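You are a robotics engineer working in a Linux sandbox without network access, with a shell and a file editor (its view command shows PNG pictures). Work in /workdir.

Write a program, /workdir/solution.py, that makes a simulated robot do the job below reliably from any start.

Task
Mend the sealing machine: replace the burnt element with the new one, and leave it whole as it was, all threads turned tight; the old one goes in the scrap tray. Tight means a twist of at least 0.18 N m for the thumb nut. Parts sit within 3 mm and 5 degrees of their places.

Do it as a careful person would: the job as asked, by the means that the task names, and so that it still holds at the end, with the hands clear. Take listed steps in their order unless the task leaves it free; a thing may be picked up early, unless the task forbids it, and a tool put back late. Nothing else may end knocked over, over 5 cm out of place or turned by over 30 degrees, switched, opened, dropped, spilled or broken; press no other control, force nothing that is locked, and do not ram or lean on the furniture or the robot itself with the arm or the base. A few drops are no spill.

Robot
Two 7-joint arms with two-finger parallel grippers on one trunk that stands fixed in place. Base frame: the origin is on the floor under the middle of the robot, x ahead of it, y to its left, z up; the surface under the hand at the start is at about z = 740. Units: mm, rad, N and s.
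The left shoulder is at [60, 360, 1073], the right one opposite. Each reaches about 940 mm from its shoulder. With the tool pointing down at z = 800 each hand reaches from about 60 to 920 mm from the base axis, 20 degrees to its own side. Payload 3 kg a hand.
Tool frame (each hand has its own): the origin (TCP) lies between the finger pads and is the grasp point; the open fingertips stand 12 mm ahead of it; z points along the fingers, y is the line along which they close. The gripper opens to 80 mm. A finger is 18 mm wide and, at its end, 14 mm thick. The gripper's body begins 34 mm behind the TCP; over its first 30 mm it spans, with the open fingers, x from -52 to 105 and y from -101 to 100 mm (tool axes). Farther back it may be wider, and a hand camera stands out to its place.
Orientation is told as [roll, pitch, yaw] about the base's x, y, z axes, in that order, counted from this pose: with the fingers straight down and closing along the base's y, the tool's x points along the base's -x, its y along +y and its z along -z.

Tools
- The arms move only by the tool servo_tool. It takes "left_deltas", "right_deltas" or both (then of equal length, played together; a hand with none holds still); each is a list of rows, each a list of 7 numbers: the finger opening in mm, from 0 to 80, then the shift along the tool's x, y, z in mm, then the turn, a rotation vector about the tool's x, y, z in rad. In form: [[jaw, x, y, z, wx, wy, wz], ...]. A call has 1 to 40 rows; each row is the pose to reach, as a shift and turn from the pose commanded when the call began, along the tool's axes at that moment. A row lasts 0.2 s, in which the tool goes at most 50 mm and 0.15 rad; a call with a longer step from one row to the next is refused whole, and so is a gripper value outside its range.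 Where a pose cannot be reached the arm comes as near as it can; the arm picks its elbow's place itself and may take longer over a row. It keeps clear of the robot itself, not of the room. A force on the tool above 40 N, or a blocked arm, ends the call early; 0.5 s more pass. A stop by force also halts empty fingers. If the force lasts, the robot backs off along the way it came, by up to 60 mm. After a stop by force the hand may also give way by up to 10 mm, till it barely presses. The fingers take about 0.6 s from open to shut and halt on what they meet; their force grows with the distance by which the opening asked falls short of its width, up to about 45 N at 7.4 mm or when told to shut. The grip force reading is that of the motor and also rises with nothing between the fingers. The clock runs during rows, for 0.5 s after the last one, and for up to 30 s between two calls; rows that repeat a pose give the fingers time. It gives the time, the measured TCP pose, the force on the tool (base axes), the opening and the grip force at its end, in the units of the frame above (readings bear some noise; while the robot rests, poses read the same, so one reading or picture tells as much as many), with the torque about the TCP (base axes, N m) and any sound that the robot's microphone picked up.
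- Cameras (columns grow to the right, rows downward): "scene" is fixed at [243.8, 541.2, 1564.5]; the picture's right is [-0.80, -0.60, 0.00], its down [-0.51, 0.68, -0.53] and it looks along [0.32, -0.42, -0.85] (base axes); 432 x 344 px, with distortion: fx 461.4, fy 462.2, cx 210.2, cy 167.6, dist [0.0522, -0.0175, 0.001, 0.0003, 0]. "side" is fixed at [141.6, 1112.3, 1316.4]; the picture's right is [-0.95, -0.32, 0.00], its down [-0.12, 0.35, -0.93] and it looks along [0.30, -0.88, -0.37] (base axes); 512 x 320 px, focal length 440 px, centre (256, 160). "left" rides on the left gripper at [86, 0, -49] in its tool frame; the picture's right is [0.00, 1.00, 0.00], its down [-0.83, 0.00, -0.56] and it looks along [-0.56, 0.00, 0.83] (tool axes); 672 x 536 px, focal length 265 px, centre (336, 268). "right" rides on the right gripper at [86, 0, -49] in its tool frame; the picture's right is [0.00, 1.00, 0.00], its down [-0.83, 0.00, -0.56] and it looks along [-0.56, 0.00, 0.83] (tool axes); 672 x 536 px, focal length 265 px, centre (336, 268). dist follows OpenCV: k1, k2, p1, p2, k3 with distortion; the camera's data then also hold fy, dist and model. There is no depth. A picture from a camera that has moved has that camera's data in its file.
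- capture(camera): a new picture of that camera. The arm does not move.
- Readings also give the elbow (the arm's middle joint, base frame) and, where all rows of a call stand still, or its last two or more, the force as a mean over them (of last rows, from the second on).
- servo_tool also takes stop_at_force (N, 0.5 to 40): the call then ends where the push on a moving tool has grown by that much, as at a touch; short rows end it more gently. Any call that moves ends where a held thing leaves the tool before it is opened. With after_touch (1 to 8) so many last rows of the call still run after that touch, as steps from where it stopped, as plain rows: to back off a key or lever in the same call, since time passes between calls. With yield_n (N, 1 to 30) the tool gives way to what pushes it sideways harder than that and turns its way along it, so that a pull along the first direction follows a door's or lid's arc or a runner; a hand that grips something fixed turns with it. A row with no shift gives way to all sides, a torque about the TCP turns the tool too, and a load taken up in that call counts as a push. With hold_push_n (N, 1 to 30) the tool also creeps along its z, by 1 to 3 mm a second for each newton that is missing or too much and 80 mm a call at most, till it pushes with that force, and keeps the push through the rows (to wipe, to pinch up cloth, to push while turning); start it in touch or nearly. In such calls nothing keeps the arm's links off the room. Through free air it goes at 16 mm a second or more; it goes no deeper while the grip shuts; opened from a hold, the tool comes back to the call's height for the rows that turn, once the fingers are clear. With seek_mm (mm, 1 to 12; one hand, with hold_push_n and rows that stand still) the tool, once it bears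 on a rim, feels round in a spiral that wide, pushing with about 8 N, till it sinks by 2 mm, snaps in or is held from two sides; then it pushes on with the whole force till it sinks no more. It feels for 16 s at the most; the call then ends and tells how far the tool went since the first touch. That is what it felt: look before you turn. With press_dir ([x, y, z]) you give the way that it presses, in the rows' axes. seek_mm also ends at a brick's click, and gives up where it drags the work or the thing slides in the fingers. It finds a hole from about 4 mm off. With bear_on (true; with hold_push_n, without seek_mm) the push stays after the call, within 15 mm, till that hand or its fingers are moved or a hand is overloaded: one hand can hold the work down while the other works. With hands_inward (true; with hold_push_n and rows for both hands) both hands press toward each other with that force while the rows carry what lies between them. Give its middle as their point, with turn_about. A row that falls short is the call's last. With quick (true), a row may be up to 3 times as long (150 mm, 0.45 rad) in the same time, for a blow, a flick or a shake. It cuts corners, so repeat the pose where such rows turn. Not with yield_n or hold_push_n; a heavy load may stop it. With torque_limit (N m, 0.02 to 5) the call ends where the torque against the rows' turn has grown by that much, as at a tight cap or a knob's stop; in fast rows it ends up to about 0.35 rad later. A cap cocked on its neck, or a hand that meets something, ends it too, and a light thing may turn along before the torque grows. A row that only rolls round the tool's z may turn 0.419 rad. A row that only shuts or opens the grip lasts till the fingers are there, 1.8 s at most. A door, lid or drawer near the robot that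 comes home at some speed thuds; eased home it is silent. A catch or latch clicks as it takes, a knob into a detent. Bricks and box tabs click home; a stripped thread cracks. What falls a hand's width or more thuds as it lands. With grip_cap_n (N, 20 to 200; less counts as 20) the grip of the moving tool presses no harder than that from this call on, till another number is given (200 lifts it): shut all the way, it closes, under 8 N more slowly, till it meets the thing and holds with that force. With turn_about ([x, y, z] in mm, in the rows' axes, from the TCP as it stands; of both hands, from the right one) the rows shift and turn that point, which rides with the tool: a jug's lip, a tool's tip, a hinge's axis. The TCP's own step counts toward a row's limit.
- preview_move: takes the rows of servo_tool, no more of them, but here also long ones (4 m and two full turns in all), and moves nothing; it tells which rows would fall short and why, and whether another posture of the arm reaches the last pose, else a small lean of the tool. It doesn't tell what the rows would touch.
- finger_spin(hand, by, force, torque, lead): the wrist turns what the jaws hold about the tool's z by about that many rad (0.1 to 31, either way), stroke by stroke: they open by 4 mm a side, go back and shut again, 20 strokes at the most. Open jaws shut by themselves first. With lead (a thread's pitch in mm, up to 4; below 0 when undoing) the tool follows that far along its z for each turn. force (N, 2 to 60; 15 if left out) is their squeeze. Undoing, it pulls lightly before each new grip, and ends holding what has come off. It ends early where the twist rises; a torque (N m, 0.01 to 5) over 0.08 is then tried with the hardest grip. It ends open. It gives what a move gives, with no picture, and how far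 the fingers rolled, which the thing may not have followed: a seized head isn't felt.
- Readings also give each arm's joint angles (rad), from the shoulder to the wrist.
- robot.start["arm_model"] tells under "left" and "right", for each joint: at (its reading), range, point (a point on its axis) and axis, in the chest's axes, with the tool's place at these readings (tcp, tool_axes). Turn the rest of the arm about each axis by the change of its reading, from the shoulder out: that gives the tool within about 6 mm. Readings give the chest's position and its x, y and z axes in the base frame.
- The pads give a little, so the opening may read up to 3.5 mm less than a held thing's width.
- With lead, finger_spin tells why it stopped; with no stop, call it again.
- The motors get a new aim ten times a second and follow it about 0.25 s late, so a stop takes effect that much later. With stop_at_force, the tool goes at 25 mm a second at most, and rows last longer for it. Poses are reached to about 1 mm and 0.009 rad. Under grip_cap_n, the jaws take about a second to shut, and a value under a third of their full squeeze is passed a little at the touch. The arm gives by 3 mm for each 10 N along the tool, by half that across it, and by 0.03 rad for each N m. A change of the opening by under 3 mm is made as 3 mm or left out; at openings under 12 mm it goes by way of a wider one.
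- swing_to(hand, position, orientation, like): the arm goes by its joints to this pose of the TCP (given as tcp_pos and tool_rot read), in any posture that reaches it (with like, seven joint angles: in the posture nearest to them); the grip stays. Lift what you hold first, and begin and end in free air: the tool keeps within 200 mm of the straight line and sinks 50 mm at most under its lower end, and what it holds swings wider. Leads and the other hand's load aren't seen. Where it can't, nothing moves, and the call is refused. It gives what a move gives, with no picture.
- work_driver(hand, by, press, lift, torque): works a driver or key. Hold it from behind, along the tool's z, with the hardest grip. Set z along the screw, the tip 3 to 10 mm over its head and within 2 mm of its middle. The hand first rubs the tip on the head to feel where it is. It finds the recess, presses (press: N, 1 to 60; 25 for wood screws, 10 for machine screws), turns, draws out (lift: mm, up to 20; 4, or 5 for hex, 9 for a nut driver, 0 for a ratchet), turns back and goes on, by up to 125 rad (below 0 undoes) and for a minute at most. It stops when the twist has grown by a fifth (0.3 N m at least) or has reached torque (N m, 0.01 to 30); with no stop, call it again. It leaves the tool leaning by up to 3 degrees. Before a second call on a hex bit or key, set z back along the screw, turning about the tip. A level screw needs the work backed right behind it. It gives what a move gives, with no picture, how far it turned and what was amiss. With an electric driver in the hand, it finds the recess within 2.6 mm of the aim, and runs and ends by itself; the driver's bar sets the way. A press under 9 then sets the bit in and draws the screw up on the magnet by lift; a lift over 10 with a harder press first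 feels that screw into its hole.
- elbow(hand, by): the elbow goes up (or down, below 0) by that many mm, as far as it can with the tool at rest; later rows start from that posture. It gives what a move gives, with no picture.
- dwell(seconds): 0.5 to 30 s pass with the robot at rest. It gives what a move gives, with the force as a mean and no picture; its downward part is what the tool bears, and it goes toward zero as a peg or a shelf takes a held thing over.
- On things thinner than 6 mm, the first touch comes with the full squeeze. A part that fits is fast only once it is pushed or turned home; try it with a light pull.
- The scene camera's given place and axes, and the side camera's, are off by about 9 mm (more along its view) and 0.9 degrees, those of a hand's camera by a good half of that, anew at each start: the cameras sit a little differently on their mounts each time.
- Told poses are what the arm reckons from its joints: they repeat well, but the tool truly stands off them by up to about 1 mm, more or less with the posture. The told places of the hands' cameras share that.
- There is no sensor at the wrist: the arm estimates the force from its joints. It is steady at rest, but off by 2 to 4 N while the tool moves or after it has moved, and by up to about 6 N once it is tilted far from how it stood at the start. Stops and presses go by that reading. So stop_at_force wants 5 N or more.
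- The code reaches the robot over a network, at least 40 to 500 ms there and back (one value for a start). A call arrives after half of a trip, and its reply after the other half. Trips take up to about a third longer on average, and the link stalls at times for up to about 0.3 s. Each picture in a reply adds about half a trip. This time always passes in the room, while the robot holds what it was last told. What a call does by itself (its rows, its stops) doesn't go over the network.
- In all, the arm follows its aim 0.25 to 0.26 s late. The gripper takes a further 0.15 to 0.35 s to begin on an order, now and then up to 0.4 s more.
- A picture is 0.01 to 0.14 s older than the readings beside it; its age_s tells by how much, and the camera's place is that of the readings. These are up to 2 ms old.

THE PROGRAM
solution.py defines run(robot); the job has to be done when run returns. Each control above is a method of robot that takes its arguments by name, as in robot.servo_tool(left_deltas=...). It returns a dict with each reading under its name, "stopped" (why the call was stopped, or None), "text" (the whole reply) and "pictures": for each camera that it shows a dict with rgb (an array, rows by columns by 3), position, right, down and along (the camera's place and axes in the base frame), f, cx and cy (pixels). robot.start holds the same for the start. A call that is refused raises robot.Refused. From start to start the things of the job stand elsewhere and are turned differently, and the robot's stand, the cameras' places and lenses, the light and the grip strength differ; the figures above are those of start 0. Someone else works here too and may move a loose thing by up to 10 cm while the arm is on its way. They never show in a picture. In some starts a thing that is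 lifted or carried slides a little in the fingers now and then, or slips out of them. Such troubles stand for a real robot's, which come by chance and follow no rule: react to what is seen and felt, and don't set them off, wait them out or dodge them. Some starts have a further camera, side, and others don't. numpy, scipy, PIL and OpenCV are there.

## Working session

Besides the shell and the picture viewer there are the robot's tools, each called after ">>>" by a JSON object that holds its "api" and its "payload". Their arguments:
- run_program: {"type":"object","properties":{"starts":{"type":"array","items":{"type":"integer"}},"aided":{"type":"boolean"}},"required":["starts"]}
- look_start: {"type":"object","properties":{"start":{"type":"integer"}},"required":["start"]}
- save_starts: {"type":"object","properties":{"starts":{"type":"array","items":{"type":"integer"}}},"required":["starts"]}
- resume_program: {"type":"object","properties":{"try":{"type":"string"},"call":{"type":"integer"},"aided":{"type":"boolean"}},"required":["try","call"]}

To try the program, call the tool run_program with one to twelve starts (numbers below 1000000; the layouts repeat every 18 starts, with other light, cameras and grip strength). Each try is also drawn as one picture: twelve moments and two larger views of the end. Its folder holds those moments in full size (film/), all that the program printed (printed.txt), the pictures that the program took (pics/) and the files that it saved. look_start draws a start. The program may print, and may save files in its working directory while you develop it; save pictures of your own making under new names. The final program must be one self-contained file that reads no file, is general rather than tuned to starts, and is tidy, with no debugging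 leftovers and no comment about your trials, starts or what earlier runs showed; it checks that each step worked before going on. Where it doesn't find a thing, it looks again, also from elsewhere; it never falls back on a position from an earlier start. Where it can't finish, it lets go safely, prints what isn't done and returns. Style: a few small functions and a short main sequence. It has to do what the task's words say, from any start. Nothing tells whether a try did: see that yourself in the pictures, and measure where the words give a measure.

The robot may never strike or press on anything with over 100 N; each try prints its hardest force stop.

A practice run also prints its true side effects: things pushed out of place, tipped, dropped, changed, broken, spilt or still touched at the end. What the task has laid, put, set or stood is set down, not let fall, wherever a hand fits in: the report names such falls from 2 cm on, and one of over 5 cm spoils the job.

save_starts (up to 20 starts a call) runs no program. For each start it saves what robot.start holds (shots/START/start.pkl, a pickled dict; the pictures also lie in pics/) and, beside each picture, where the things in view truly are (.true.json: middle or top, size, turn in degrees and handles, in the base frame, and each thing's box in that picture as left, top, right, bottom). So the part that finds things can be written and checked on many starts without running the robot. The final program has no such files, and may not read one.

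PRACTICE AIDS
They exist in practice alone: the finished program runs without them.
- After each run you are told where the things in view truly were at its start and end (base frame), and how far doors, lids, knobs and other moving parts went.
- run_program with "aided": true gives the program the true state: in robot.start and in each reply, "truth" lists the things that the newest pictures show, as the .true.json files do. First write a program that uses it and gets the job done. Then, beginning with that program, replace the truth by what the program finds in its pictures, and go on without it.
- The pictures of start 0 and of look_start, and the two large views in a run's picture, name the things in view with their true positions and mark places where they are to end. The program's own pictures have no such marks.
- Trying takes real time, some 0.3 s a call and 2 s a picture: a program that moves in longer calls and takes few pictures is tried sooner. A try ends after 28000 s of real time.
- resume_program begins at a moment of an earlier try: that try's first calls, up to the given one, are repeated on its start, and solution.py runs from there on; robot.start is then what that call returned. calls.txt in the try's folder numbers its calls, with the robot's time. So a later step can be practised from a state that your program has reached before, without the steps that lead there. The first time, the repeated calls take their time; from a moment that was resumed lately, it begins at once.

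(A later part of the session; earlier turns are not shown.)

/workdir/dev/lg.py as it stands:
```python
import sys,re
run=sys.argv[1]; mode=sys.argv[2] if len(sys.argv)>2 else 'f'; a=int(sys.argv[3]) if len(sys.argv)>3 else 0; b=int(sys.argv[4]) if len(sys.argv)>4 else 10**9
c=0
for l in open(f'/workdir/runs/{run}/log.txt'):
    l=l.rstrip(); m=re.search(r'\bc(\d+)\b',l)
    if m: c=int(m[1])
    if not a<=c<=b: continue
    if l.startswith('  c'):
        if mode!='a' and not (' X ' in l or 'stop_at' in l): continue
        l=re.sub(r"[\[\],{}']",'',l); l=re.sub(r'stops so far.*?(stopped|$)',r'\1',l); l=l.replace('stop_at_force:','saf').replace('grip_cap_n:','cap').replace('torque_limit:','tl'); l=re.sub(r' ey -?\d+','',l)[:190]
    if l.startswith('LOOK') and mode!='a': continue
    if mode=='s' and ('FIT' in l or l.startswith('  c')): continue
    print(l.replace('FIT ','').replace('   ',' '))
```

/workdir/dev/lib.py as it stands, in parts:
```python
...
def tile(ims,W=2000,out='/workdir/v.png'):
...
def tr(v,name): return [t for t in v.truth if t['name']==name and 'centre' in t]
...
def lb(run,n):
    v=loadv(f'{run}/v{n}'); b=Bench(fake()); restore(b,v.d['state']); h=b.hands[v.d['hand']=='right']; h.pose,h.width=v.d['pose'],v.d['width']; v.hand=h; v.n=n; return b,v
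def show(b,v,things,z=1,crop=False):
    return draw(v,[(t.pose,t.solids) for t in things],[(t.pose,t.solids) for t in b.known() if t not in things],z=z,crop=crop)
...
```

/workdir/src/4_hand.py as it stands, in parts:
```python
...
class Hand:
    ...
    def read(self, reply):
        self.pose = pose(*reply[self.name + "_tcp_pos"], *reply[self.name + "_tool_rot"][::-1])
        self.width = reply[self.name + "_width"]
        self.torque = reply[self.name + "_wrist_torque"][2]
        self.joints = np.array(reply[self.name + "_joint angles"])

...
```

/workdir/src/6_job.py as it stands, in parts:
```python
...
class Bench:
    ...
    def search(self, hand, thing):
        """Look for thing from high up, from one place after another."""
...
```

```bash
cd /workdir; python3 - <<'E'
import re
L=[l for l in open('runs/019_start4/log.txt') if l.startswith('  c')]
def g(l): 
    m=re.search(r'\[([-\d.]+), ([-\d.]+), ([-\d.]+)\] \[([-\d.]+),.* w ([\d.]+) F \[(.*?)\] Tz ([-\d.]+)',l); return float(m[4]),float(m[5]),float(m[7])
for i,l in enumerate(L):
    if 'torque_limit' in l:
        a,b,c=g(L[i-1]),g(l),g(L[i+1]); print(l.split()[0],'turn %.2f'%(b[0]-a[0]),'before',a[2],'grip',b[2],'open',c[2],'diff %.2f'%(b[2]-c[2]),'spring %.3f'%(c[0]-b[0]),'w',b[1],'STOP' if 'stopped' in l else '')
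E
python3 dev/lg.py 019_start4 f 509 560 | grep -v "s20 q0.[0-3]" | head -40
```

```text
c391 turn -0.70 before 0.0 grip 0.01 open 0.01 diff 0.00 spring 0.000 w 24.4 
c395 turn -0.64 before -0.24 grip -0.11 open -0.11 diff 0.00 spring 0.000 w 24.4 STOP
c399 turn -0.70 before -0.01 grip -0.09 open -0.07 diff -0.02 spring 0.000 w 24.6 
c403 turn -0.70 before -0.03 grip 0.17 open 0.06 diff 0.11 spring 0.000 w 24.4 
c407 turn -0.70 before -0.13 grip -0.18 open -0.15 diff -0.03 spring 0.002 w 24.4 
c411 turn -0.70 before -0.1 grip -0.05 open -0.18 diff 0.13 spring 0.000 w 24.6 
c415 turn -0.70 before -0.14 grip -0.3 open -0.29 diff -0.01 spring 0.000 w 24.4 
c419 turn -0.70 before -0.09 grip -0.09 open -0.08 diff -0.01 spring 0.000 w 24.4 
c423 turn -0.30 before -0.19 grip -0.14 open -0.12 diff -0.02 spring 0.000 w 24.6 STOP
c427 turn -0.70 before 0.01 grip -0.04 open -0.07 diff 0.03 spring -0.008 w 24.2 
c431 turn -0.70 before -0.19 grip -0.24 open -0.14 diff -0.10 spring 0.000 w 24.6 
c435 turn -0.70 before -0.02 grip -0.05 open -0.02 diff -0.03 spring 0.000 w 24.4 
c439 turn -0.71 before -0.02 grip -0.13 open -0.2 diff 0.07 spring 0.009 w 24.2 
c443 turn -0.70 before -0.07 grip -0.01 open 0.02 diff -0.03 spring 0.000 w 24.6 
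c447 turn -0.70 before 0.08 grip -0.03 open -0.08 diff 0.05 spring 0.000 w 24.4 
c451 turn -0.55 before -0.06 grip -0.11 open -0.02 diff -0.09 spring 0.002 w 24.2 STOP
c455 turn -0.09 before -0.07 grip -0.14 open -0.03 diff -0.11 spring 0.004 w 24.2 STOP
c459 turn -0.15 before -0.12 grip -0.3 open -0.25 diff -0.05 spring 0.002 w 24.2 STOP
c463 turn -0.16 before -0.23 grip -0.13 open -0.07 diff -0.06 spring 0.000 w 24.2 STOP
c467 turn -0.34 before 0.09 grip -0.18 open -0.14 diff -0.04 spring 0.000 w 24.4 STOP
c471 turn -0.04 before -0.24 grip -0.1 open 0.01 diff -0.11 spring 0.001 w 24.6 STOP
c475 turn -0.34 before 0.04 grip -0.06 open -0.19 diff 0.13 spring 0.000 w 24.4 STOP
c479 turn -0.36 before -0.06 grip 0.0 open 0.02 diff -0.02 spring 0.000 w 24.4 STOP
c483 turn -0.70 before 0.06 grip -0.01 open -0.09 diff 0.08 spring 0.000 w 24.4 
c487 turn -0.44 before -0.06 grip -0.15 open -0.1 diff -0.05 spring 0.000 w 24.4 STOP
c491 turn -0.38 before -0.08 grip -0.34 open -0.24 diff -0.10 spring 0.001 w 24.2 STOP
c495 turn -0.39 before -0.21 grip -0.24 open -0.11 diff -0.13 spring 0.002 w 24.2 STOP
c499 turn -0.50 before 0.11 grip -0.09 open -0.06 diff -0.03 spring 0.000 w 24.4 STOP
c503 turn -0.03 before -0.02 grip -0.01 open -0.09 diff 0.08 spring 0.000 w 24.4 STOP
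c507 turn -0.43 before -0.16 grip -0.29 open -0.15 diff -0.14 spring 0.010 w 24.2 STOP
== take thumb nut c515 t1240 cpu45
 v76 machine s20 q0.56 at 668.2 66.3 798.4 | -2313 -3 1  d -0.2 -0.4 0.4 | 8 -3 1
 v76 machine s20 q0.57 at 668.2 66.3 798.5 | -2313 -3 0  d -1.0 -0.6 0.5 | 29 -3 0
 v76 machine s20 q0.43 at 673.8 72.3 798.2 | -2312 -2 -0  d 24.6 -1.3 0.2 | 29 -2 -0
 v76 machine s20 q0.49 at 667.9 65.4 797.0 | -2313 -4 7  d -32.0 -1.9 -1.0 | 28 -4 7
 v76 machine s3 q0.72 at 668.7 65.3 798.2 | -2319 0 -0  d 0.4 1.0 0.2 | -6 0 -0
 v76 thumb nut s4 q0.84 at 748.4 151.3 803.2 | -2319 10 -0  d -0.3 -0.1 -5.8 | 0 10 -0
  c522 t1260 l n12 saf 8 748.2 151.4 823.8 -2.32 0.0 0.0 w 45.0 F 2.2 1.0 0.1 Tz -0.13 j3 0.01
 v77 machine s3 q0.64 at 669.0 66.4 798.2 | -2321 0 0  d -1.0 -0.5 0.2 | -2 0 0
 v77 thumb nut s4 q0.78 at 748.2 151.2 802.4 | -2320 -3 -1  d 1.3 0.1 -0.9 | 0 -13 -1
  c536 t1372 l n6 saf 12 747.9 150.9 823.5 -1.716 0.0 0.004 w 25.0 F 6.4 -1.4 -6.0 Tz -0.04 j3 -0.089
  c540 t1389 l n6 saf 12 748.1 151.6 829.2 -1.73 0.001 -0.002 w 24.6 F 3.2 1.2 -2.7 Tz -0.23 j3 -0.086
 v78 thumb nut s8 q0.85 at 748.0 151.9 883.4 | -1729 7 0  d 0.1 -0.4 -2.7 | 0 6 1
 -> take left 0.1 -0.4 -17.2 | 0 6 1
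 v79 machine s20 q0.67 at 668.9 66.3 798.8 | -2318 2 5  d 0.2 -0.0 0.8 | 3 2 5
 v79 machine s3 q0.63 at 669.3 65.9 798.3 | -2320 -0 -0  d 0.0 0.6 0.3 | -2 -0 -0
 v79 thumb nut s8 q0.93 at 705.1 192.4 882.8 | -2316 5 1  d 0.1 -0.0 -0.0 | 0 -0 0
 v80 thumb nut s8 q0.90 at 749.6 151.9 819.5 | -2324 5 2  d -0.2 -0.0 0.1 | 0 1 -0
 v80 machine s3 q0.72 at 668.9 66.4 798.1 | -2320 -0 -0  d -0.1 -0.6 0.1 | 0 -0 -0
  c552 t1408 l n16 saf 6 748.8 151.5 833.1 -2.325 -0.002 -0.002 w 24.6 F 2.3 1.7 -1.5 Tz -0.21 j3 0.017 X stopped in row 8 (left hand): the force on the tool changed by as much as was asked;
!! TROUBLE refit the thumb nut does not go down
 -> refit left -0.1 -0.5 -17.1 | 0 6 0
== refit thumb nut c553 t1410 cpu49
 v81 machine s20 q0.66 at 669.0 66.4 798.4 | -2317 7 5  d -0.0 0.1 0.4 | 3 7 5
 v81 machine s3 q0.67 at 669.5 66.1 798.3 | -2320 -0 -0  d -0.1 0.5 0.3 | -3 -0 -0
 v81 thumb nut s8 q0.94 at 704.2 193.6 882.6 | -2315 -3 3  d 0.1 0.0 -0.1 | 0 -3 0
 v82 thumb nut s8 q0.88 at 750.0 151.7 819.9 | -2324 3 3  d -0.1 -0.0 0.1 | 0 1 -0
 v82 machine s3 q0.74 at 669.0 66.3 798.0 | -2320 -1 -0  d 0.1 -0.5 0.0 | -0 -1 -0
```

```bash
cd /workdir; python3 - <<'E'
exec(open('/workdir/dev/lib.py').read())
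ims=[]
for r,n in (('019_start0',48),('019_start0',50),('019_start0',51)):
    b,v=lb(r,n); ims.append(v.rgb[::-1,::-1,::-1])
    print(n,[ (t['centre'],t['size'],t['yaw'],t['tilt'],t['foot_top_z']) for t in tr(v,'tape cover')])
for r in ('019_start1','019_start14','019_start0'):
    L=open(f'runs/{r}/log.txt').read().split('\n'); i=[k for k,l in enumerate(L) if 'TROUBLE' in l][0]; print(L[i-1]); n=int(L[i-1].split()[1][1:])
    b,v=lb(r,n); ims.append(show(b,v,[b.machine]))
tile(ims,W=2100)
E
```

```text
48 [([428.0, 391.0, 750.0], [160.0, 38.0, 13.0], -23.0, 7, [740.0, 760.0])]
50 [([428.0, 391.0, 750.0], [160.0, 38.0, 13.0], -23.0, 7, [740.0, 760.0])]
51 [([428.0, 390.0, 750.0], [160.0, 38.0, 13.0], -23.0, 7, [740.0, 760.0])]
   FIT v19 machine s3 q0.40 at 463.3 -60.9 798.2 | -1148 0 -1  d 0.5 0.3 0.2 | -3 0 -1
   FIT v19 machine s3 q0.42 at 574.1 33.2 798.3 | -1516 -1 1  d 0.1 -0.0 0.3 | -1 -1 1
   FIT v31 machine s3 q0.42 at 574.7 34.6 798.0 | 1100 -0 0  d 0.3 0.4 0.0 | 2 -0 0
```

View /workdir/v.png

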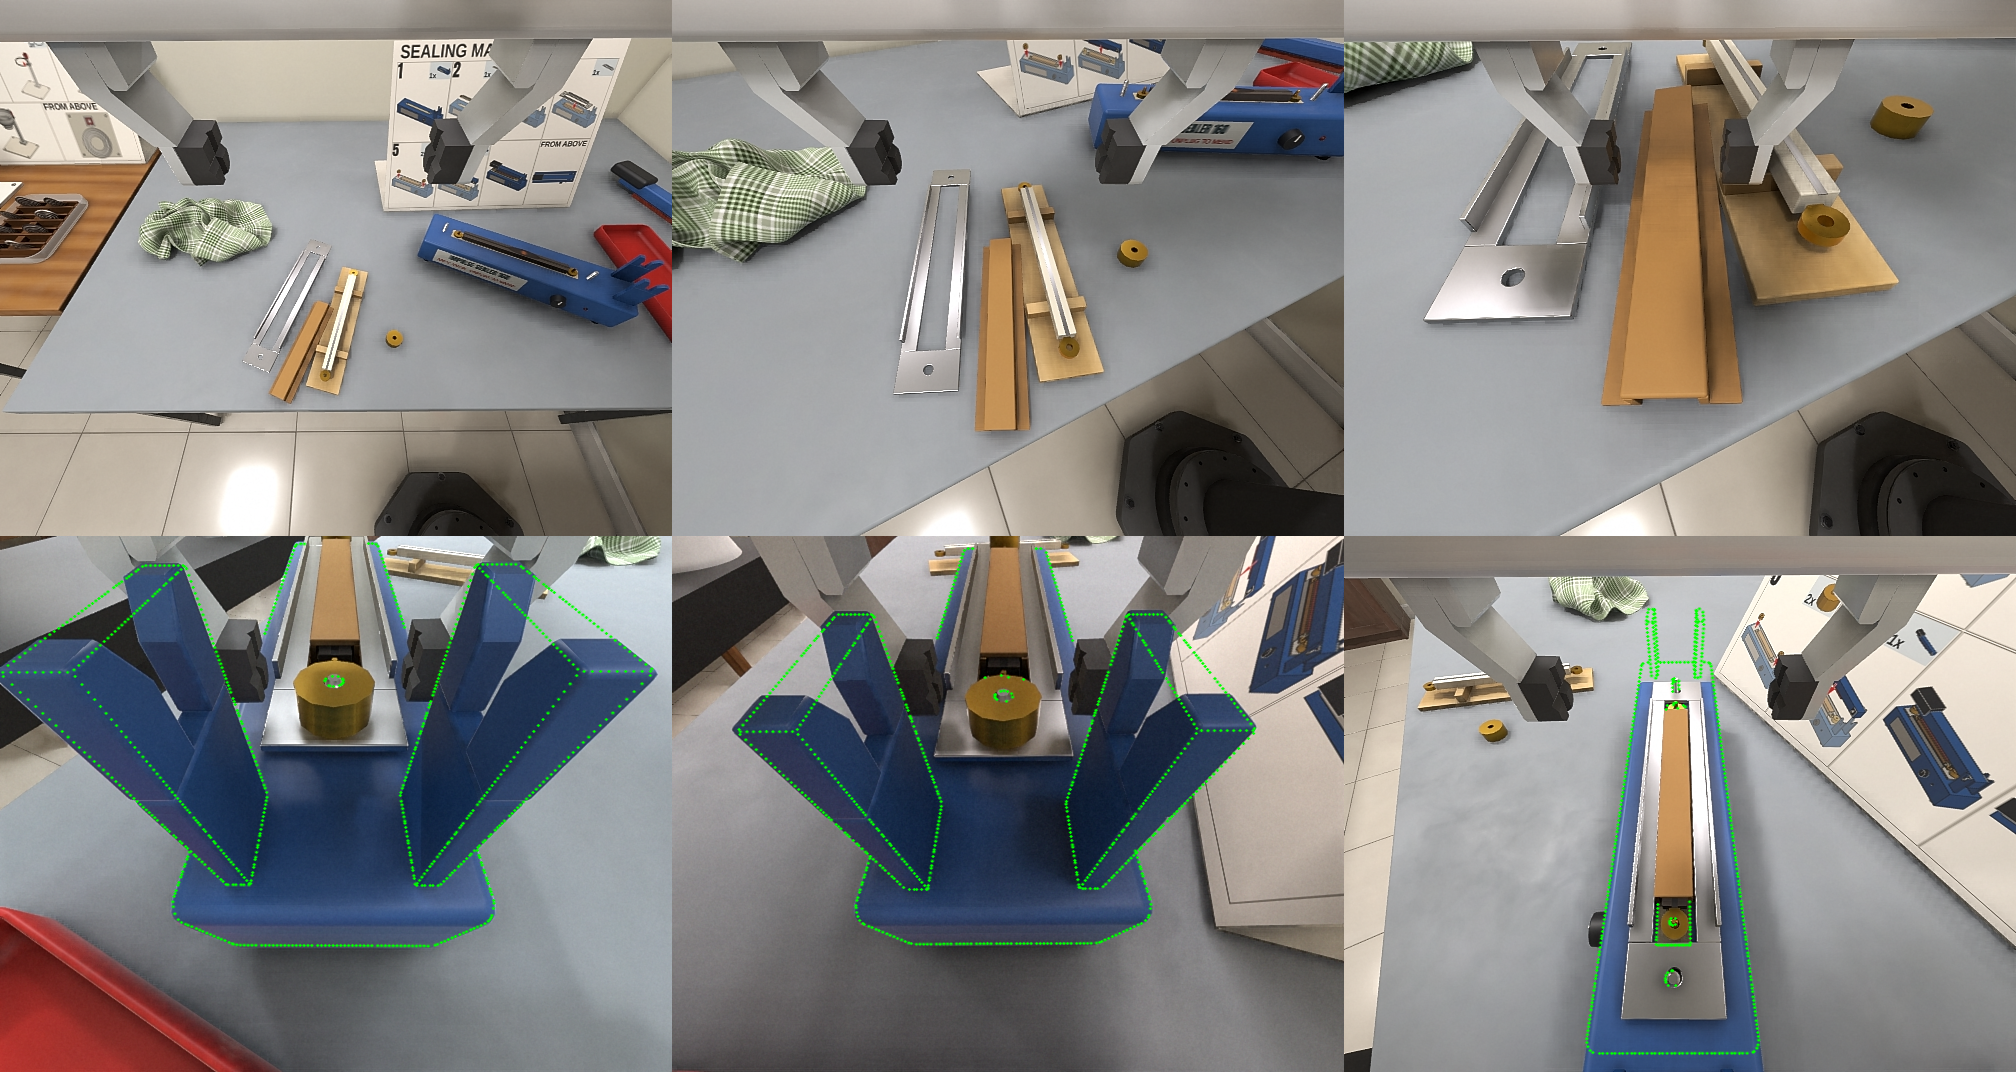

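```bash
cd /workdir && ls && cat src/1_head.py src/2_shapes.py src/3_vision.py
```

```text
dev
m_scene.png
pics
runs
shots
solution.py
src
start0
v.png
v2.png
"""Replace the burnt element of the sealing machine.

Lengths are in mm, angles in rad. A pose is a 4 x 4 matrix with z up. A hand's pose lies at its
TCP, with x pointing away from its camera. A thing's pose lies at the middle of its underside,
with x along its length; the machine's lies at the middle of its bed, with x toward the hinge.
"""
from itertools import product
from operator import itemgetter

import cv2
import numpy as np
from numpy.linalg import inv, norm
from scipy import ndimage
from scipy.optimize import least_squares
from scipy.spatial import ConvexHull
from scipy.spatial.transform import Rotation

TABLE = 740
RANDOM = np.random.default_rng(0)


class Trouble(Exception):
    """A step did not work out."""


# ---------------------------------------------------------------- poses

def pose(x=0, y=0, z=0, yaw=0, pitch=0, roll=0):
    matrix = np.eye(4)
    matrix[:3, :3] = Rotation.from_euler("xyz", [roll, pitch, yaw]).as_matrix()
    matrix[:3, 3] = x, y, z
    return matrix


def coords(matrix):
    """The arguments of pose() that give this matrix."""
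    return np.r_[matrix[:3, 3], Rotation.from_matrix(matrix[:3, :3]).as_euler("xyz")[::-1]]


def apply(matrix, points):
    return np.asarray(points, float) @ matrix[:3, :3].T + matrix[:3, 3]


def level(matrix, z=None):
    """The same pose without its tilt, and at the height z if that is given."""
    x, y, height, yaw = coords(matrix)[:4]
    return pose(x, y, height if z is None else z, yaw)


def wrap(angle):
    return (angle + np.pi) % (2 * np.pi) - np.pi


HALF_TURN = pose(yaw=np.pi)


# ---------------------------------------------------------------- shapes

class Solid:
    """A convex body: its faces hide things, and its edges can be matched to a picture."""

    def __init__(self, points):
        hull = ConvexHull(points)
        self.faces = np.unique(hull.equations.round(4), axis=0)
        face, corner = np.nonzero(hull.neighbors > np.arange(len(hull.neighbors))[:, None])
        normals = hull.equations[np.c_[face, hull.neighbors[face, corner]], :3]
        ends = hull.points[hull.simplices[face[:, None], (corner[:, None] + [1, 2]) % 3]]
        bend = (normals[:, 0] * normals[:, 1]).sum(1)
        real = bend < 0.9999
        self.ends, self.normals, self.sharp = ends[real], normals[real], bend[real] < 0.5

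    def edges(self, eye):
        """End points of the outline and the sharp edges, as seen from eye."""
        facing = (self.normals * (eye - self.ends[:, :1])).sum(2) > 0
        return self.ends[np.where(self.sharp, facing.any(1), facing.sum(1) == 1)]

    def hides(self, points, eye):
        start = points @ self.faces[:, :3].T + self.faces[:, 3] + 0.25
        slope = (eye - points) @ self.faces[:, :3].T + 1e-9
        enter = np.where(slope < 0, -start / slope, 0).max(1, initial=0)
        leave = np.where(slope > 0, -start / slope, 1).min(1, initial=1)
        return enter < leave


def block(x, y, z, radius=0):
    """A box with rounded edges. x, y and z are ranges; a single number means both ways."""
    spans = [sorted(s) if np.ndim(s) else (-s, s) for s in (x, y, z)]
    corners = np.array(list(product(*[(low + radius, high - radius) for low, high in spans])))
    turn = np.arange(16) * np.pi / 8
    ring = np.c_[np.cos(turn), np.sin(turn), 0 * turn] * radius
    ball = np.vstack([np.roll(ring, k, axis=1) for k in range(3)])
    return Solid((corners[:, None] + ball).reshape(-1, 3))


def disc(x, radius, z):
    """An upright cylinder; a very thin one serves as the rim of a hole."""
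    turn = np.arange(24) * np.pi / 12
    return Solid([(x + radius * np.cos(a), radius * np.sin(a), h) for a in turn for h in z])


def fingers(width):
    """Generous outlines of a gripper, in its hand's frame."""
    solids = [block((-33, 52), 101, (37, 90))]
    for side in (1, -1):
        for rings in ((-12.5, -1, 15), (8, -1, 17)), ((8, 6, 17), (22, 15, 28), (45, 0, 28)):
            solids.append(Solid([(x, side * (width / 2 + y), z) for x in (-11, 11)
                                 for z, *span in rings for y in span]))
    return solids


BOTH = (1, -1)
MACHINE = ([block((-145, 184.6), 39.8, (-48.6, 0), 4.9), block(102, 9.1, (0.2, 0.25)),
            block((-115, 35), (-40.2, -40.15), (-43.3, -8.9))]
           + [block((149.3, 176.7), (20 * s, 25.8 * s), (0, 52.8)) for s in BOTH]
           + [disc(117 * s, 3, (0, 17)) for s in BOTH] + [disc(92 * s, 1.9, (0, 9)) for s in BOTH])
ELEMENT = ([block(84, 6.9, (0, 8.9))] + [disc(92 * s, 7.4, (0, 4.2)) for s in BOTH]
           + [disc(92 * s, 2.5, (4.2, 4.25)) for s in BOTH])
COVER = [block(80, 10.4, (1.5, 12.4))] + [block(80, (10.4 * s, 19 * s), (0, 1.5)) for s in BOTH]
FRAME = [solid for s in BOTH for solid in (
    block((102.3 * s, 133 * s), 24, (0, 2.5)), block(102.3, (11.6 * s, 24 * s), (0, 2.5)),
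    block(95, (21.7 * s, 24 * s), (2.5, 10.1)), disc(117 * s, 3.85, (2.5, 2.55)))]
NUT = [disc(0, 12.75, (0, 12)), disc(0, 3.3, (12, 12.05))]
ARM = [block((-178.4, 126), 16.2, (13.4, 35.2), 2.6), block((70.7, 151.7), 20.5, (22.8, 45.4), 6.7),
       block((-166, -160), 30, (24, 30), 2.9)]
TRAY = [block(124.5, 49.5, (24.45, 24.5)), block(121, 46, (1.95, 2))]


# Colours are tests on a = log(red / green) and b = log(blue / green), both counted from the
# table's, and on the log of the brightness against the surroundings.
COLOURS = {
    "blue": lambda a, b, light: b - a > 0.25,
    "blue and black": lambda a, b, light: (b - a > 0.25) | (light < -0.6),
    "red": lambda a, b, light: a > 0.6,
    "orange": lambda a, b, light: (b < -0.4) & (a > 0.15) & (a < 0.6),
    "brass": lambda a, b, light: (b < -0.55) & (a < 0.6),
    "white": lambda a, b, light: (light > 0.1) & (np.hypot(a, b) < 0.2),
    "dark": lambda a, b, light: (light < -0.1) & (np.hypot(a - 0.14, b + 0.15) < 0.2),
    "steel": lambda a, b, light: (np.abs(light) > 0.07) & (np.hypot(a, b) < 0.15),
}


class Thing:
    """Something that stands free or is borne by a carrier: a hand, or the machine."""

    def __init__(self, name, solids, colour, height=TABLE, symmetry=2):
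        self.name, self.solids, self.colour = name, solids, COLOURS[colour]
        self.height, self.symmetry = height, symmetry
        corners = np.vstack([solid.ends.reshape(-1, 3) for solid in solids])
        self.low, self.high = corners.min(0), corners.max(0)
        self.carrier = self.offset = None

    @property
    def pose(self):
        return self.offset if self.carrier is None else self.carrier.pose @ self.offset

    def put(self, place, carrier=None):
        self.carrier = carrier
        self.offset = place if carrier is None else inv(carrier.pose) @ place

    def turns(self):
        """The turns after which it looks the same."""
        return np.array([pose(yaw=2 * np.pi * k / self.symmetry) for k in range(self.symmetry)])

    def apart(self, one, other):
        """How far its ends lie apart in two poses."""
        if self.symmetry > 2:
            return norm((one - other)[:3, 3])
        return norm(apply(one - other, [[self.low[0], 0, 0], [self.high[0], 0, 0]]), axis=1).max()

    def covers(self, points, margin=0):
        """Which points lie within its outline as seen from above."""
        local = apply(inv(level(self.pose)), points)[..., :2]
        return ((local > self.low[:2] - margin) & (local < self.high[:2] + margin)).all(-1)


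class Part(Thing):
    """A part of the machine.

    seat is its pose on the machine, and entry how far above that it is clear of everything.
    grip is the hand's pose on it, width the opening at which the fingers meet it.
    """

    def __init__(self, name, solids, colour, hand, seat, entry, grip, width, squeeze=200, **more):
        super().__init__(name, solids, colour, **more)
        self.hand, self.seat, self.entry = hand, seat, entry
        self.grip, self.width, self.squeeze = grip, width, squeeze
        self.misses = 0

# ---------------------------------------------------------------- pictures

CELL = 3
GRID = np.mgrid[150:990:CELL, -780:870:CELL, 0:1.0][..., 0].transpose(1, 2, 0)


def told_pose(picture):
    matrix = pose(*picture["position"])
    axes = np.c_[picture["right"], picture["down"], picture["along"]]
    matrix[:3, :3] = Rotation.from_matrix(axes).as_matrix()
    return matrix


class View:
    """One picture of a hand's camera."""

    def __init__(self, picture, hand):
        self.rgb, self.hand = picture["rgb"], hand
        self.focal, self.centre = picture["f"], np.array([picture["cx"], picture["cy"]])
        self.told = told_pose(picture)
        self.gripper = hand.pose, fingers(hand.width)
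        shade = cv2.GaussianBlur(12 * np.sqrt(self.rgb.astype("f4") + 4), (0, 0), 0.7)
        self.slopes = [cv2.Sobel(shade, -1, *d) / 8 for d in ((1, 0), (0, 1))]

    @property
    def camera(self):
        return self.told @ self.hand.mount

    def project(self, points):
        """Pixels of points in the base frame, their depths, and whether they are in the picture."""
        local = apply(inv(self.camera), points)
        depth = np.maximum(local[..., 2], 1)
        pixels = self.centre + self.focal * local[..., :2] / depth[..., None]
        inside = (depth > 15) & (np.abs(pixels - self.centre) < self.centre - 3).all(-1)
        return pixels, depth, inside

    def hidden(self, points, bodies):
        """Which points lie behind the gripper or behind bodies, a list of (pose, solids)."""
        hidden = np.zeros(len(points), bool)
        for place, solids in [self.gripper, *bodies]:
            local, eye = apply(inv(place), points), apply(inv(place), self.camera[:3, 3])
            for solid in solids:
                hidden[~hidden] = solid.hides(local[~hidden], eye)
        return hidden

    def from_above(self, z):
        """Colours a, b and log brightness on the GRID at height z, and which cells are seen."""
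        points = GRID + [0, 0, z]
        pixels, _, seen = self.project(points)
        seen[seen] = ~self.hidden(points[seen], [])
        red, green, blue = np.log(sample(cv2.blur(self.rgb, (2, 2)), pixels + 0.5) + 3.0).transpose(2, 0, 1)
        return red - green - self.hand.cast[0], blue - green - self.hand.cast[1], green, seen

    def outline(self, bodies, others):
        """Points every few pixels along the visible edges of bodies, and the edges' directions."""
        eye = self.camera[:3, 3]
        ends = np.vstack([apply(place, solid.edges(apply(inv(place), eye)))
                          for place, solids in bodies for solid in solids])
        counts = np.ceil(norm(ends[:, 1] - ends[:, 0], axis=1) / 0.7).astype(int)
        steps = np.repeat((ends[:, 1] - ends[:, 0]) / counts[:, None], counts, axis=0)
        number = np.arange(len(steps)) - np.repeat(np.cumsum(counts) - counts, counts)
        points = np.repeat(ends[:, 0], counts, axis=0) + (number[:, None] + 0.5) * steps
        pixels, _, inside = self.project(points)
        run = np.cumsum(norm(self.project(points + steps)[0] - pixels, axis=1) * inside)
        keep = np.diff(run // 4, prepend=0) > 0
        keep[keep] = ~self.hidden(points[keep], [*bodies, *others])
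        return points[keep], steps[keep]

    def probe(self, origin, points, steps, reach):
        """Edge strength across the outline, reach pixels both ways in steps of a half, and the
        pixels by which each outline point moves for each coordinate of the pose origin."""
        pixels, depth, _ = self.project(points)
        plane = np.cross(points - self.camera[:3, 3], steps)
        plane /= norm(plane @ self.camera[:3, :2], axis=1, keepdims=True) + 1e-9
        across = plane @ self.camera[:3, :2]
        shift = plane @ origin[:3, :3] * (self.focal / depth)[:, None]
        motion = np.c_[shift, np.cross(apply(inv(origin), points), shift)[:, ::-1]]
        line = pixels[:, None] + np.arange(-2 * reach, 2 * reach + 1)[:, None] / 2 * across[:, None]
        along = across[:, None, ::-1] * [1, -1]
        gx, gy = [sum(sample(slope, line + k * along) for k in (-1.2, 0, 1.2)) / 3
                  for slope in self.slopes]
        nx, ny = across.T[..., None, None]
        strength = norm(gx * nx + gy * ny, axis=2) - 0.7 * norm(gy * nx - gx * ny, axis=2)
        return ndimage.white_tophat(np.maximum(strength, 0), (1, 15)), motion


def sample(image, pixels):
    return cv2.remap(image, pixels.astype("f4"), None, cv2.INTER_CUBIC)


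def best_guess(strength, motion, spread):
    """The change of pose within spread that lays the most of the outline on edges."""
    middle = strength.shape[1] // 2
    blur = np.median(norm(motion * spread, axis=1)) / 6
    merit = ndimage.gaussian_filter1d(strength / (strength + 6), max(blur, 0.8), axis=1)
    scaled = motion * (spread + 1e-6)
    leverage = (scaled @ inv(scaled.T @ scaled + 10 * np.eye(6)) * scaled).sum(1)
    leverage = np.minimum(leverage, 8 * leverage.mean())
    some = RANDOM.choice(len(motion), 400, p=leverage / leverage.sum())
    guesses = RANDOM.uniform(-1, 1, (2500, 6)) * spread
    index = np.clip(2 * motion[some] @ guesses.T + middle + 0.5, 0, 2 * middle).astype(int)
    return guesses[np.take_along_axis(merit[some], index, 1).sum(0).argmax()]


def nearest_edges(strength):
    """For each outline point, the offset in pixels of the likeliest edge, and trust in it."""
    offsets = (np.arange(strength.shape[1]) - strength.shape[1] // 2)[1:-1] / 2
    left, top, right = strength[:, :-2], strength[:, 1:-1], strength[:, 2:]
    peaks = np.where((top > left) & (top >= right), top, 0)
    best = np.arange(len(top)), (np.sqrt(peaks) * np.exp(-(offsets / 2.5) ** 2)).argmax(1)
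    fine = (left - right)[best] / np.minimum((left - 2 * top + right)[best], -1e-6) / 4
    return offsets[best[1]] + np.clip(fine, -0.5, 0.5), np.clip((peaks[best] - 0.7) / 3, 0, 1)


def adjustment(strength, motion, spread, drift, width):
    """The small change of pose that lays the outline on the edges within about width pixels, and
    how well each point then lies on one. drift is the change that was made before."""
    offsets, trust = nearest_edges(strength)
    change = np.zeros(6)
    for _ in range(6):
        weight = trust / (1 + ((offsets - motion @ change) / width) ** 2) ** 2 / 4
        change = np.linalg.solve(motion.T * weight @ motion + np.diag(spread ** -2),
                                 motion.T @ (weight * offsets) - drift / spread ** 2)
    return change, trust * np.exp(-(offsets - motion @ change) ** 4)


def fit(view, guess, pieces, spread, others=()):
    """Refine the pose of pieces, a list of (offset, solids), that is known to within spread.

    Returns the pose, and the share of the outline that lies on edges.
    """
    spread, place = np.array(spread, float), guess
    for reach, scale in (36, 1), (20, 0.5), (30, np.eye(6)[0]), (10, 0.2), (4, 1.5), (4, 0.8), (4, 0.5):
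        points, steps = view.outline([(place @ offset, solids) for offset, solids in pieces], others)
        if len(points) < 12:
            return guess, 0
        strength, motion = view.probe(place, points, steps, reach)
        if reach > 4:
            change = best_guess(strength, motion, spread * scale)
        else:
            change, hits = adjustment(strength, motion, spread, coords(inv(guess) @ place), scale)
        place = place @ pose(*change)
    say = motion[:, :2] ** 2 + 0.015 * (motion[:, :2] ** 2).mean()
    return place, np.sqrt(np.prod(hits @ say / say.sum(0)))


def candidates(view, thing, height, count=3):
    """Rough poses at which patches of the thing's colour and size lie at this height."""
    middle, half = (thing.low + thing.high)[:2] / 2, (thing.high - thing.low)[:2] / 2
    patches = np.ones(GRID.shape[:2], "f4")
    bottom, top = np.percentile(thing.solids[0].ends[..., 2], [0, 100])
    for z in (bottom, top) if top - bottom > 20 else (top,):
        a, b, light, seen = view.from_above(height + z)
        contrast = ndimage.white_tophat(light, 17) - ndimage.black_tophat(light, 17)
        mask = ndimage.binary_closing(thing.colour(a, b, contrast) & seen, iterations=int(half[1] / 5))
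        patches *= ndimage.binary_fill_holes(mask)
    steps = np.arange(-int(norm(half) / CELL) - 5, int(norm(half) / CELL) + 6) * CELL
    stencil = np.dstack([*np.meshgrid(steps, steps, indexing="ij"), np.zeros((len(steps),) * 2)])
    yaws = np.arange(0, np.pi, 0.05) if thing.symmetry < 3 else [0]
    scores = []
    for yaw in yaws:
        beyond = (np.abs(apply(pose(yaw=-yaw), stencil)[..., :2]) - half).max(-1)
        inner, rim = beyond < 0, (beyond >= 0) & (beyond < 12)
        scores.append(cv2.filter2D(patches, -1, (inner / inner.sum() - rim / rim.sum()).astype("f4")))
    score, turn = np.max(scores, 0), np.argmax(scores, 0)
    for _ in range(count):
        cell = np.unravel_index(score.argmax(), score.shape)
        if score[cell] < 0.2:
            return
        for flip in (0, np.pi) if thing.symmetry == 1 else (0,):
            yield pose(*GRID[cell][:2], height, yaws[turn[cell]] - flip) @ pose(*-middle)
        score[norm(GRID - GRID[cell], axis=2) < 30] = 0
```

```bash
cd /workdir && cat src/4_hand.py src/5_table.py
```

```text
# ---------------------------------------------------------------- hands

CARRY = 900
TO_TOOL = np.array([-1, 1, -1, -1, 1, -1])
STROKE = 1.2


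class Hand:
    """One arm with its gripper and camera.

    mount is the camera's true pose against its told one, cast the table's colour in it.
    """

    def __init__(self, robot, name, side):
        self.robot, self.name, self.side = robot, name, side
        self.home, self.front = pose(386, 340 * side, 1110), pose(430, 25 + 275 * side, CARRY)
        self.jaw, self.mount, self.cast = 80, np.eye(4), np.zeros(2)
        self.read(robot.start)
        self.bracket = inv(self.pose) @ told_pose(robot.start["pictures"][name])

    def read(self, reply):
        self.pose = pose(*reply[self.name + "_tcp_pos"], *reply[self.name + "_tool_rot"][::-1])
        self.width = reply[self.name + "_width"]
        self.torque = reply[self.name + "_wrist_torque"][2]
        self.joints = np.array(reply[self.name + "_joint angles"])

    def look(self):
        picture = self.robot.capture(camera=self.name)["pictures"][self.name]
        self.pose = told_pose(picture) @ inv(self.bracket)
        return View(picture, self)

    def posture(self, poses):
        """Distance from the shoulder, the yaw that suits the wrist best, and the turn from that."""
        x, y = poses[..., 0, 3] - 60, poses[..., 1, 3] - 360 * self.side
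        easy = np.arctan2(y, x) - self.side * np.pi / 4
        return np.hypot(x, y), easy, wrap(np.arctan2(poses[..., 1, 0], poses[..., 0, 0]) - easy)

    def slack(self, poses):
        """How far, roughly in mm, poses lie within the arm's range."""
        reach, _, turn = self.posture(poses)
        return np.minimum(240 - np.abs(reach - 540), 100 * (2.75 - np.abs(turn)))

    def unwound(self, place):
        """The coordinates of a pose, with the yaw as the wrist has to count it."""
        values, (_, easy, turn) = coords(place), self.posture(place)
        values[3] = easy + np.clip(turn, -2.8, 2.8)
        return values

    def play(self, steps, jaws=None, **options):
        """Go through poses that are counted from the present one. Tells why it stopped, if so."""
        jaws = jaws or [self.jaw] * len(steps)
        shifts = [np.r_[s[:3, 3], Rotation.from_matrix(s[:3, :3]).as_rotvec()] for s in steps]
        options[self.name + "_deltas"] = np.c_[jaws, shifts * TO_TOOL].tolist()
        reply = self.robot.servo_tool(**options)
        self.jaw = jaws[-1]
        self.read(reply)
        return reply["stopped"]

    def move(self, goal, pace=45, **stops):
        """Go straight to goal, by pace mm a row. Only a move with stops may end short of it."""
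        start, end = self.unwound(self.pose), self.unwound(goal)
        count = int(min(37, max(norm((end - start)[:3]) / pace, norm((end - start)[3:]) / 0.135))) + 1
        path = [*np.linspace(start, end, count + 1)[1:], end, end]
        stopped = self.play([inv(self.pose) @ pose(*values) for values in path], **stops)
        if not stops and (stopped or norm((self.pose - goal)[:3, 3]) > 15):
            raise Trouble(f"the {self.name} hand did not get through")
        if goal[2, 3] > CARRY - 5 and abs(self.joints[2]) > 0.2:
            self.straighten()
        return stopped

    def straighten(self):
        """Turns of the hand twist the upper arm; left so, the elbow would swing out sideways."""
        like = self.joints * [1, 1, 0, 1, 0, 1, 1] + self.joints[2] * np.eye(7)[0]
        values = coords(self.pose).tolist()
        self.read(self.robot.swing_to(hand=self.name, position=values[:3], orientation=values[:2:-1],
                                      like=like.tolist()))

    def rise(self, by, pace=15, **stops):
        return self.move(pose(z=by) @ self.pose, pace, **stops)

    def travel(self, goal):
        """Go to a goal in free air. Low ways that are long or turn much lead by the front."""
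        if self.pose[2, 3] < CARRY - 15:
            self.rise(CARRY - self.pose[2, 3])
        start, end = self.unwound(self.pose), self.unwound(goal)
        if norm((end - start)[:2]) > 160 or abs(end[3] - start[3]) > 0.7:
            for values in start, end:
                if values[2] < 1000:
                    self.move(self.front @ pose(yaw=values[3]))
        self.move(goal)

    def settle(self, goal, span):
        """Correct place and yaw, till points span mm ahead and behind lie as close as they can."""
        for tolerance in np.arange(0.35, 1.3, 0.08):
            x, y, _, yaw = coords(inv(level(self.pose)) @ level(goal))[:4]
            if np.hypot(x, abs(y) + abs(yaw) * span) < tolerance:
                return
            self.move(level(self.pose) @ pose(x, y, 0, yaw) @ inv(level(self.pose)) @ self.pose)

    def grip(self, opening, squeeze=200):
        self.play([np.eye(4)] * 2, [opening] * 2, grip_cap_n=squeeze)

    def twirl(self, strokes, sense, opening):
        """Turn a nut, anticlockwise for a sense of 1. The hand begins and ends at a stroke's end."""
        stroke = [pose(yaw=-sense * STROKE * k / 3) for k in (0, 1, 2, 3, 3, 2, 1, 0)]
        for done in range(0, strokes, 5):
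            count = min(5, strokes - done)
            if self.play(stroke * count, ([opening] * 4 + [0] * 4) * count, grip_cap_n=200):
                raise Trouble("the fingers were stopped at the nut")
            if self.width < opening - 14:
                raise Trouble("the nut is not between the fingers")


# ---------------------------------------------------------------- the table

def table_colour(view):
    a, b, _, seen = view.from_above(TABLE)
    middle = seen & (np.abs(GRID[..., :2] - [600, 0]) < [150, 550]).all(-1)
    return view.hand.cast + [np.median(a[middle]), np.median(b[middle])]


def clearance(blocked, poses, low, high):
    """For each pose, how far a rectangle in its frame keeps from the blocked cells of the GRID."""
    distance = ndimage.distance_transform_edt(~blocked) - ndimage.distance_transform_edt(blocked)
    sides = [np.linspace(low[k], high[k], int((high[k] - low[k]) / 12) + 2) for k in (0, 1)]
    points = poses[:, :2] @ np.array(list(product(*sides, [0], [1]))).T
    cells = (points.transpose(1, 0, 2) - GRID[0, 0, :2, None, None]) / CELL
    return CELL * ndimage.map_coordinates(distance, cells, order=0).min(1)


class Chart:
    """Where a view shows the table bare, and where it shows something unknown standing."""

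    def __init__(self, view, things):
        a, b, light, seen = view.from_above(TABLE)
        tint = np.hypot(cv2.blur(a, (3, 3)), cv2.blur(b, (3, 3)))
        plain = seen & (tint < 0.08) & (ndimage.gaussian_gradient_magnitude(light, 1) < 0.04)
        areas, _ = ndimage.label(ndimage.binary_opening(plain, iterations=2))
        self.bare = areas == np.bincount(areas[areas > 0]).argmax()
        self.things = [thing for thing in things if not isinstance(thing.carrier, Hand)]
        boxes = [(t.pose, [block(*np.c_[t.low - 25, t.high + 25])]) for t in self.things]
        known = seen & view.hidden((GRID + [0, 0, TABLE]).reshape(-1, 3), boxes).reshape(seen.shape)
        edge = np.percentile(GRID[self.bare][:, 0], 0.5)
        unknown = ~self.bare & ~known & (GRID[..., 0] > edge + 20)
        self.unknown = ndimage.binary_opening(unknown, iterations=3)

    def room(self, hand, poses):
        """How much room the gripper and its camera have in each of these poses."""
        tall = self.unknown.copy()
        for thing in self.things:
            if thing.pose[2, 3] + thing.high[2] > poses[0, 2, 3] + 29:
                tall |= thing.covers(GRID)
        return np.minimum.reduce([clearance(tall, poses, (-33, -101), (52, 101)),
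                                  clearance(tall, poses, (-105, -25), (-33, 25)), hand.slack(poses)])

    def free_place(self, part):
        """A pose on the bare table at which part can be laid down and picked up again."""
        hand, taken = part.hand, ~self.bare
        for thing in self.things:
            taken |= thing.covers(GRID) & (thing is not part)
        draws = RANDOM.uniform([250, 120, TABLE, -np.pi], [820, 760, TABLE, np.pi], (6000, 4))
        places = np.array([pose(*draw) for draw in draws * [1, hand.side, 1, 1]])
        grips = places @ part.grip
        on_the_way = grips.copy()
        on_the_way[:, :3, 3] = 0.7 * grips[:, :3, 3] + 0.3 * hand.front[:3, 3] + [0, 0, CARRY]
        room = np.minimum.reduce([clearance(taken, places, part.low, part.high) - 10,
                                  self.room(hand, grips), self.room(hand, on_the_way)])
        if room.max() < 8:
            raise Trouble(f"there is no room for the {part.name}")
        way = norm((places - hand.front)[:, :2, 3], axis=1)
        return places[(np.minimum(room, 28) - 0.04 * way - 3 * np.abs(hand.posture(places)[2])).argmax()]
```

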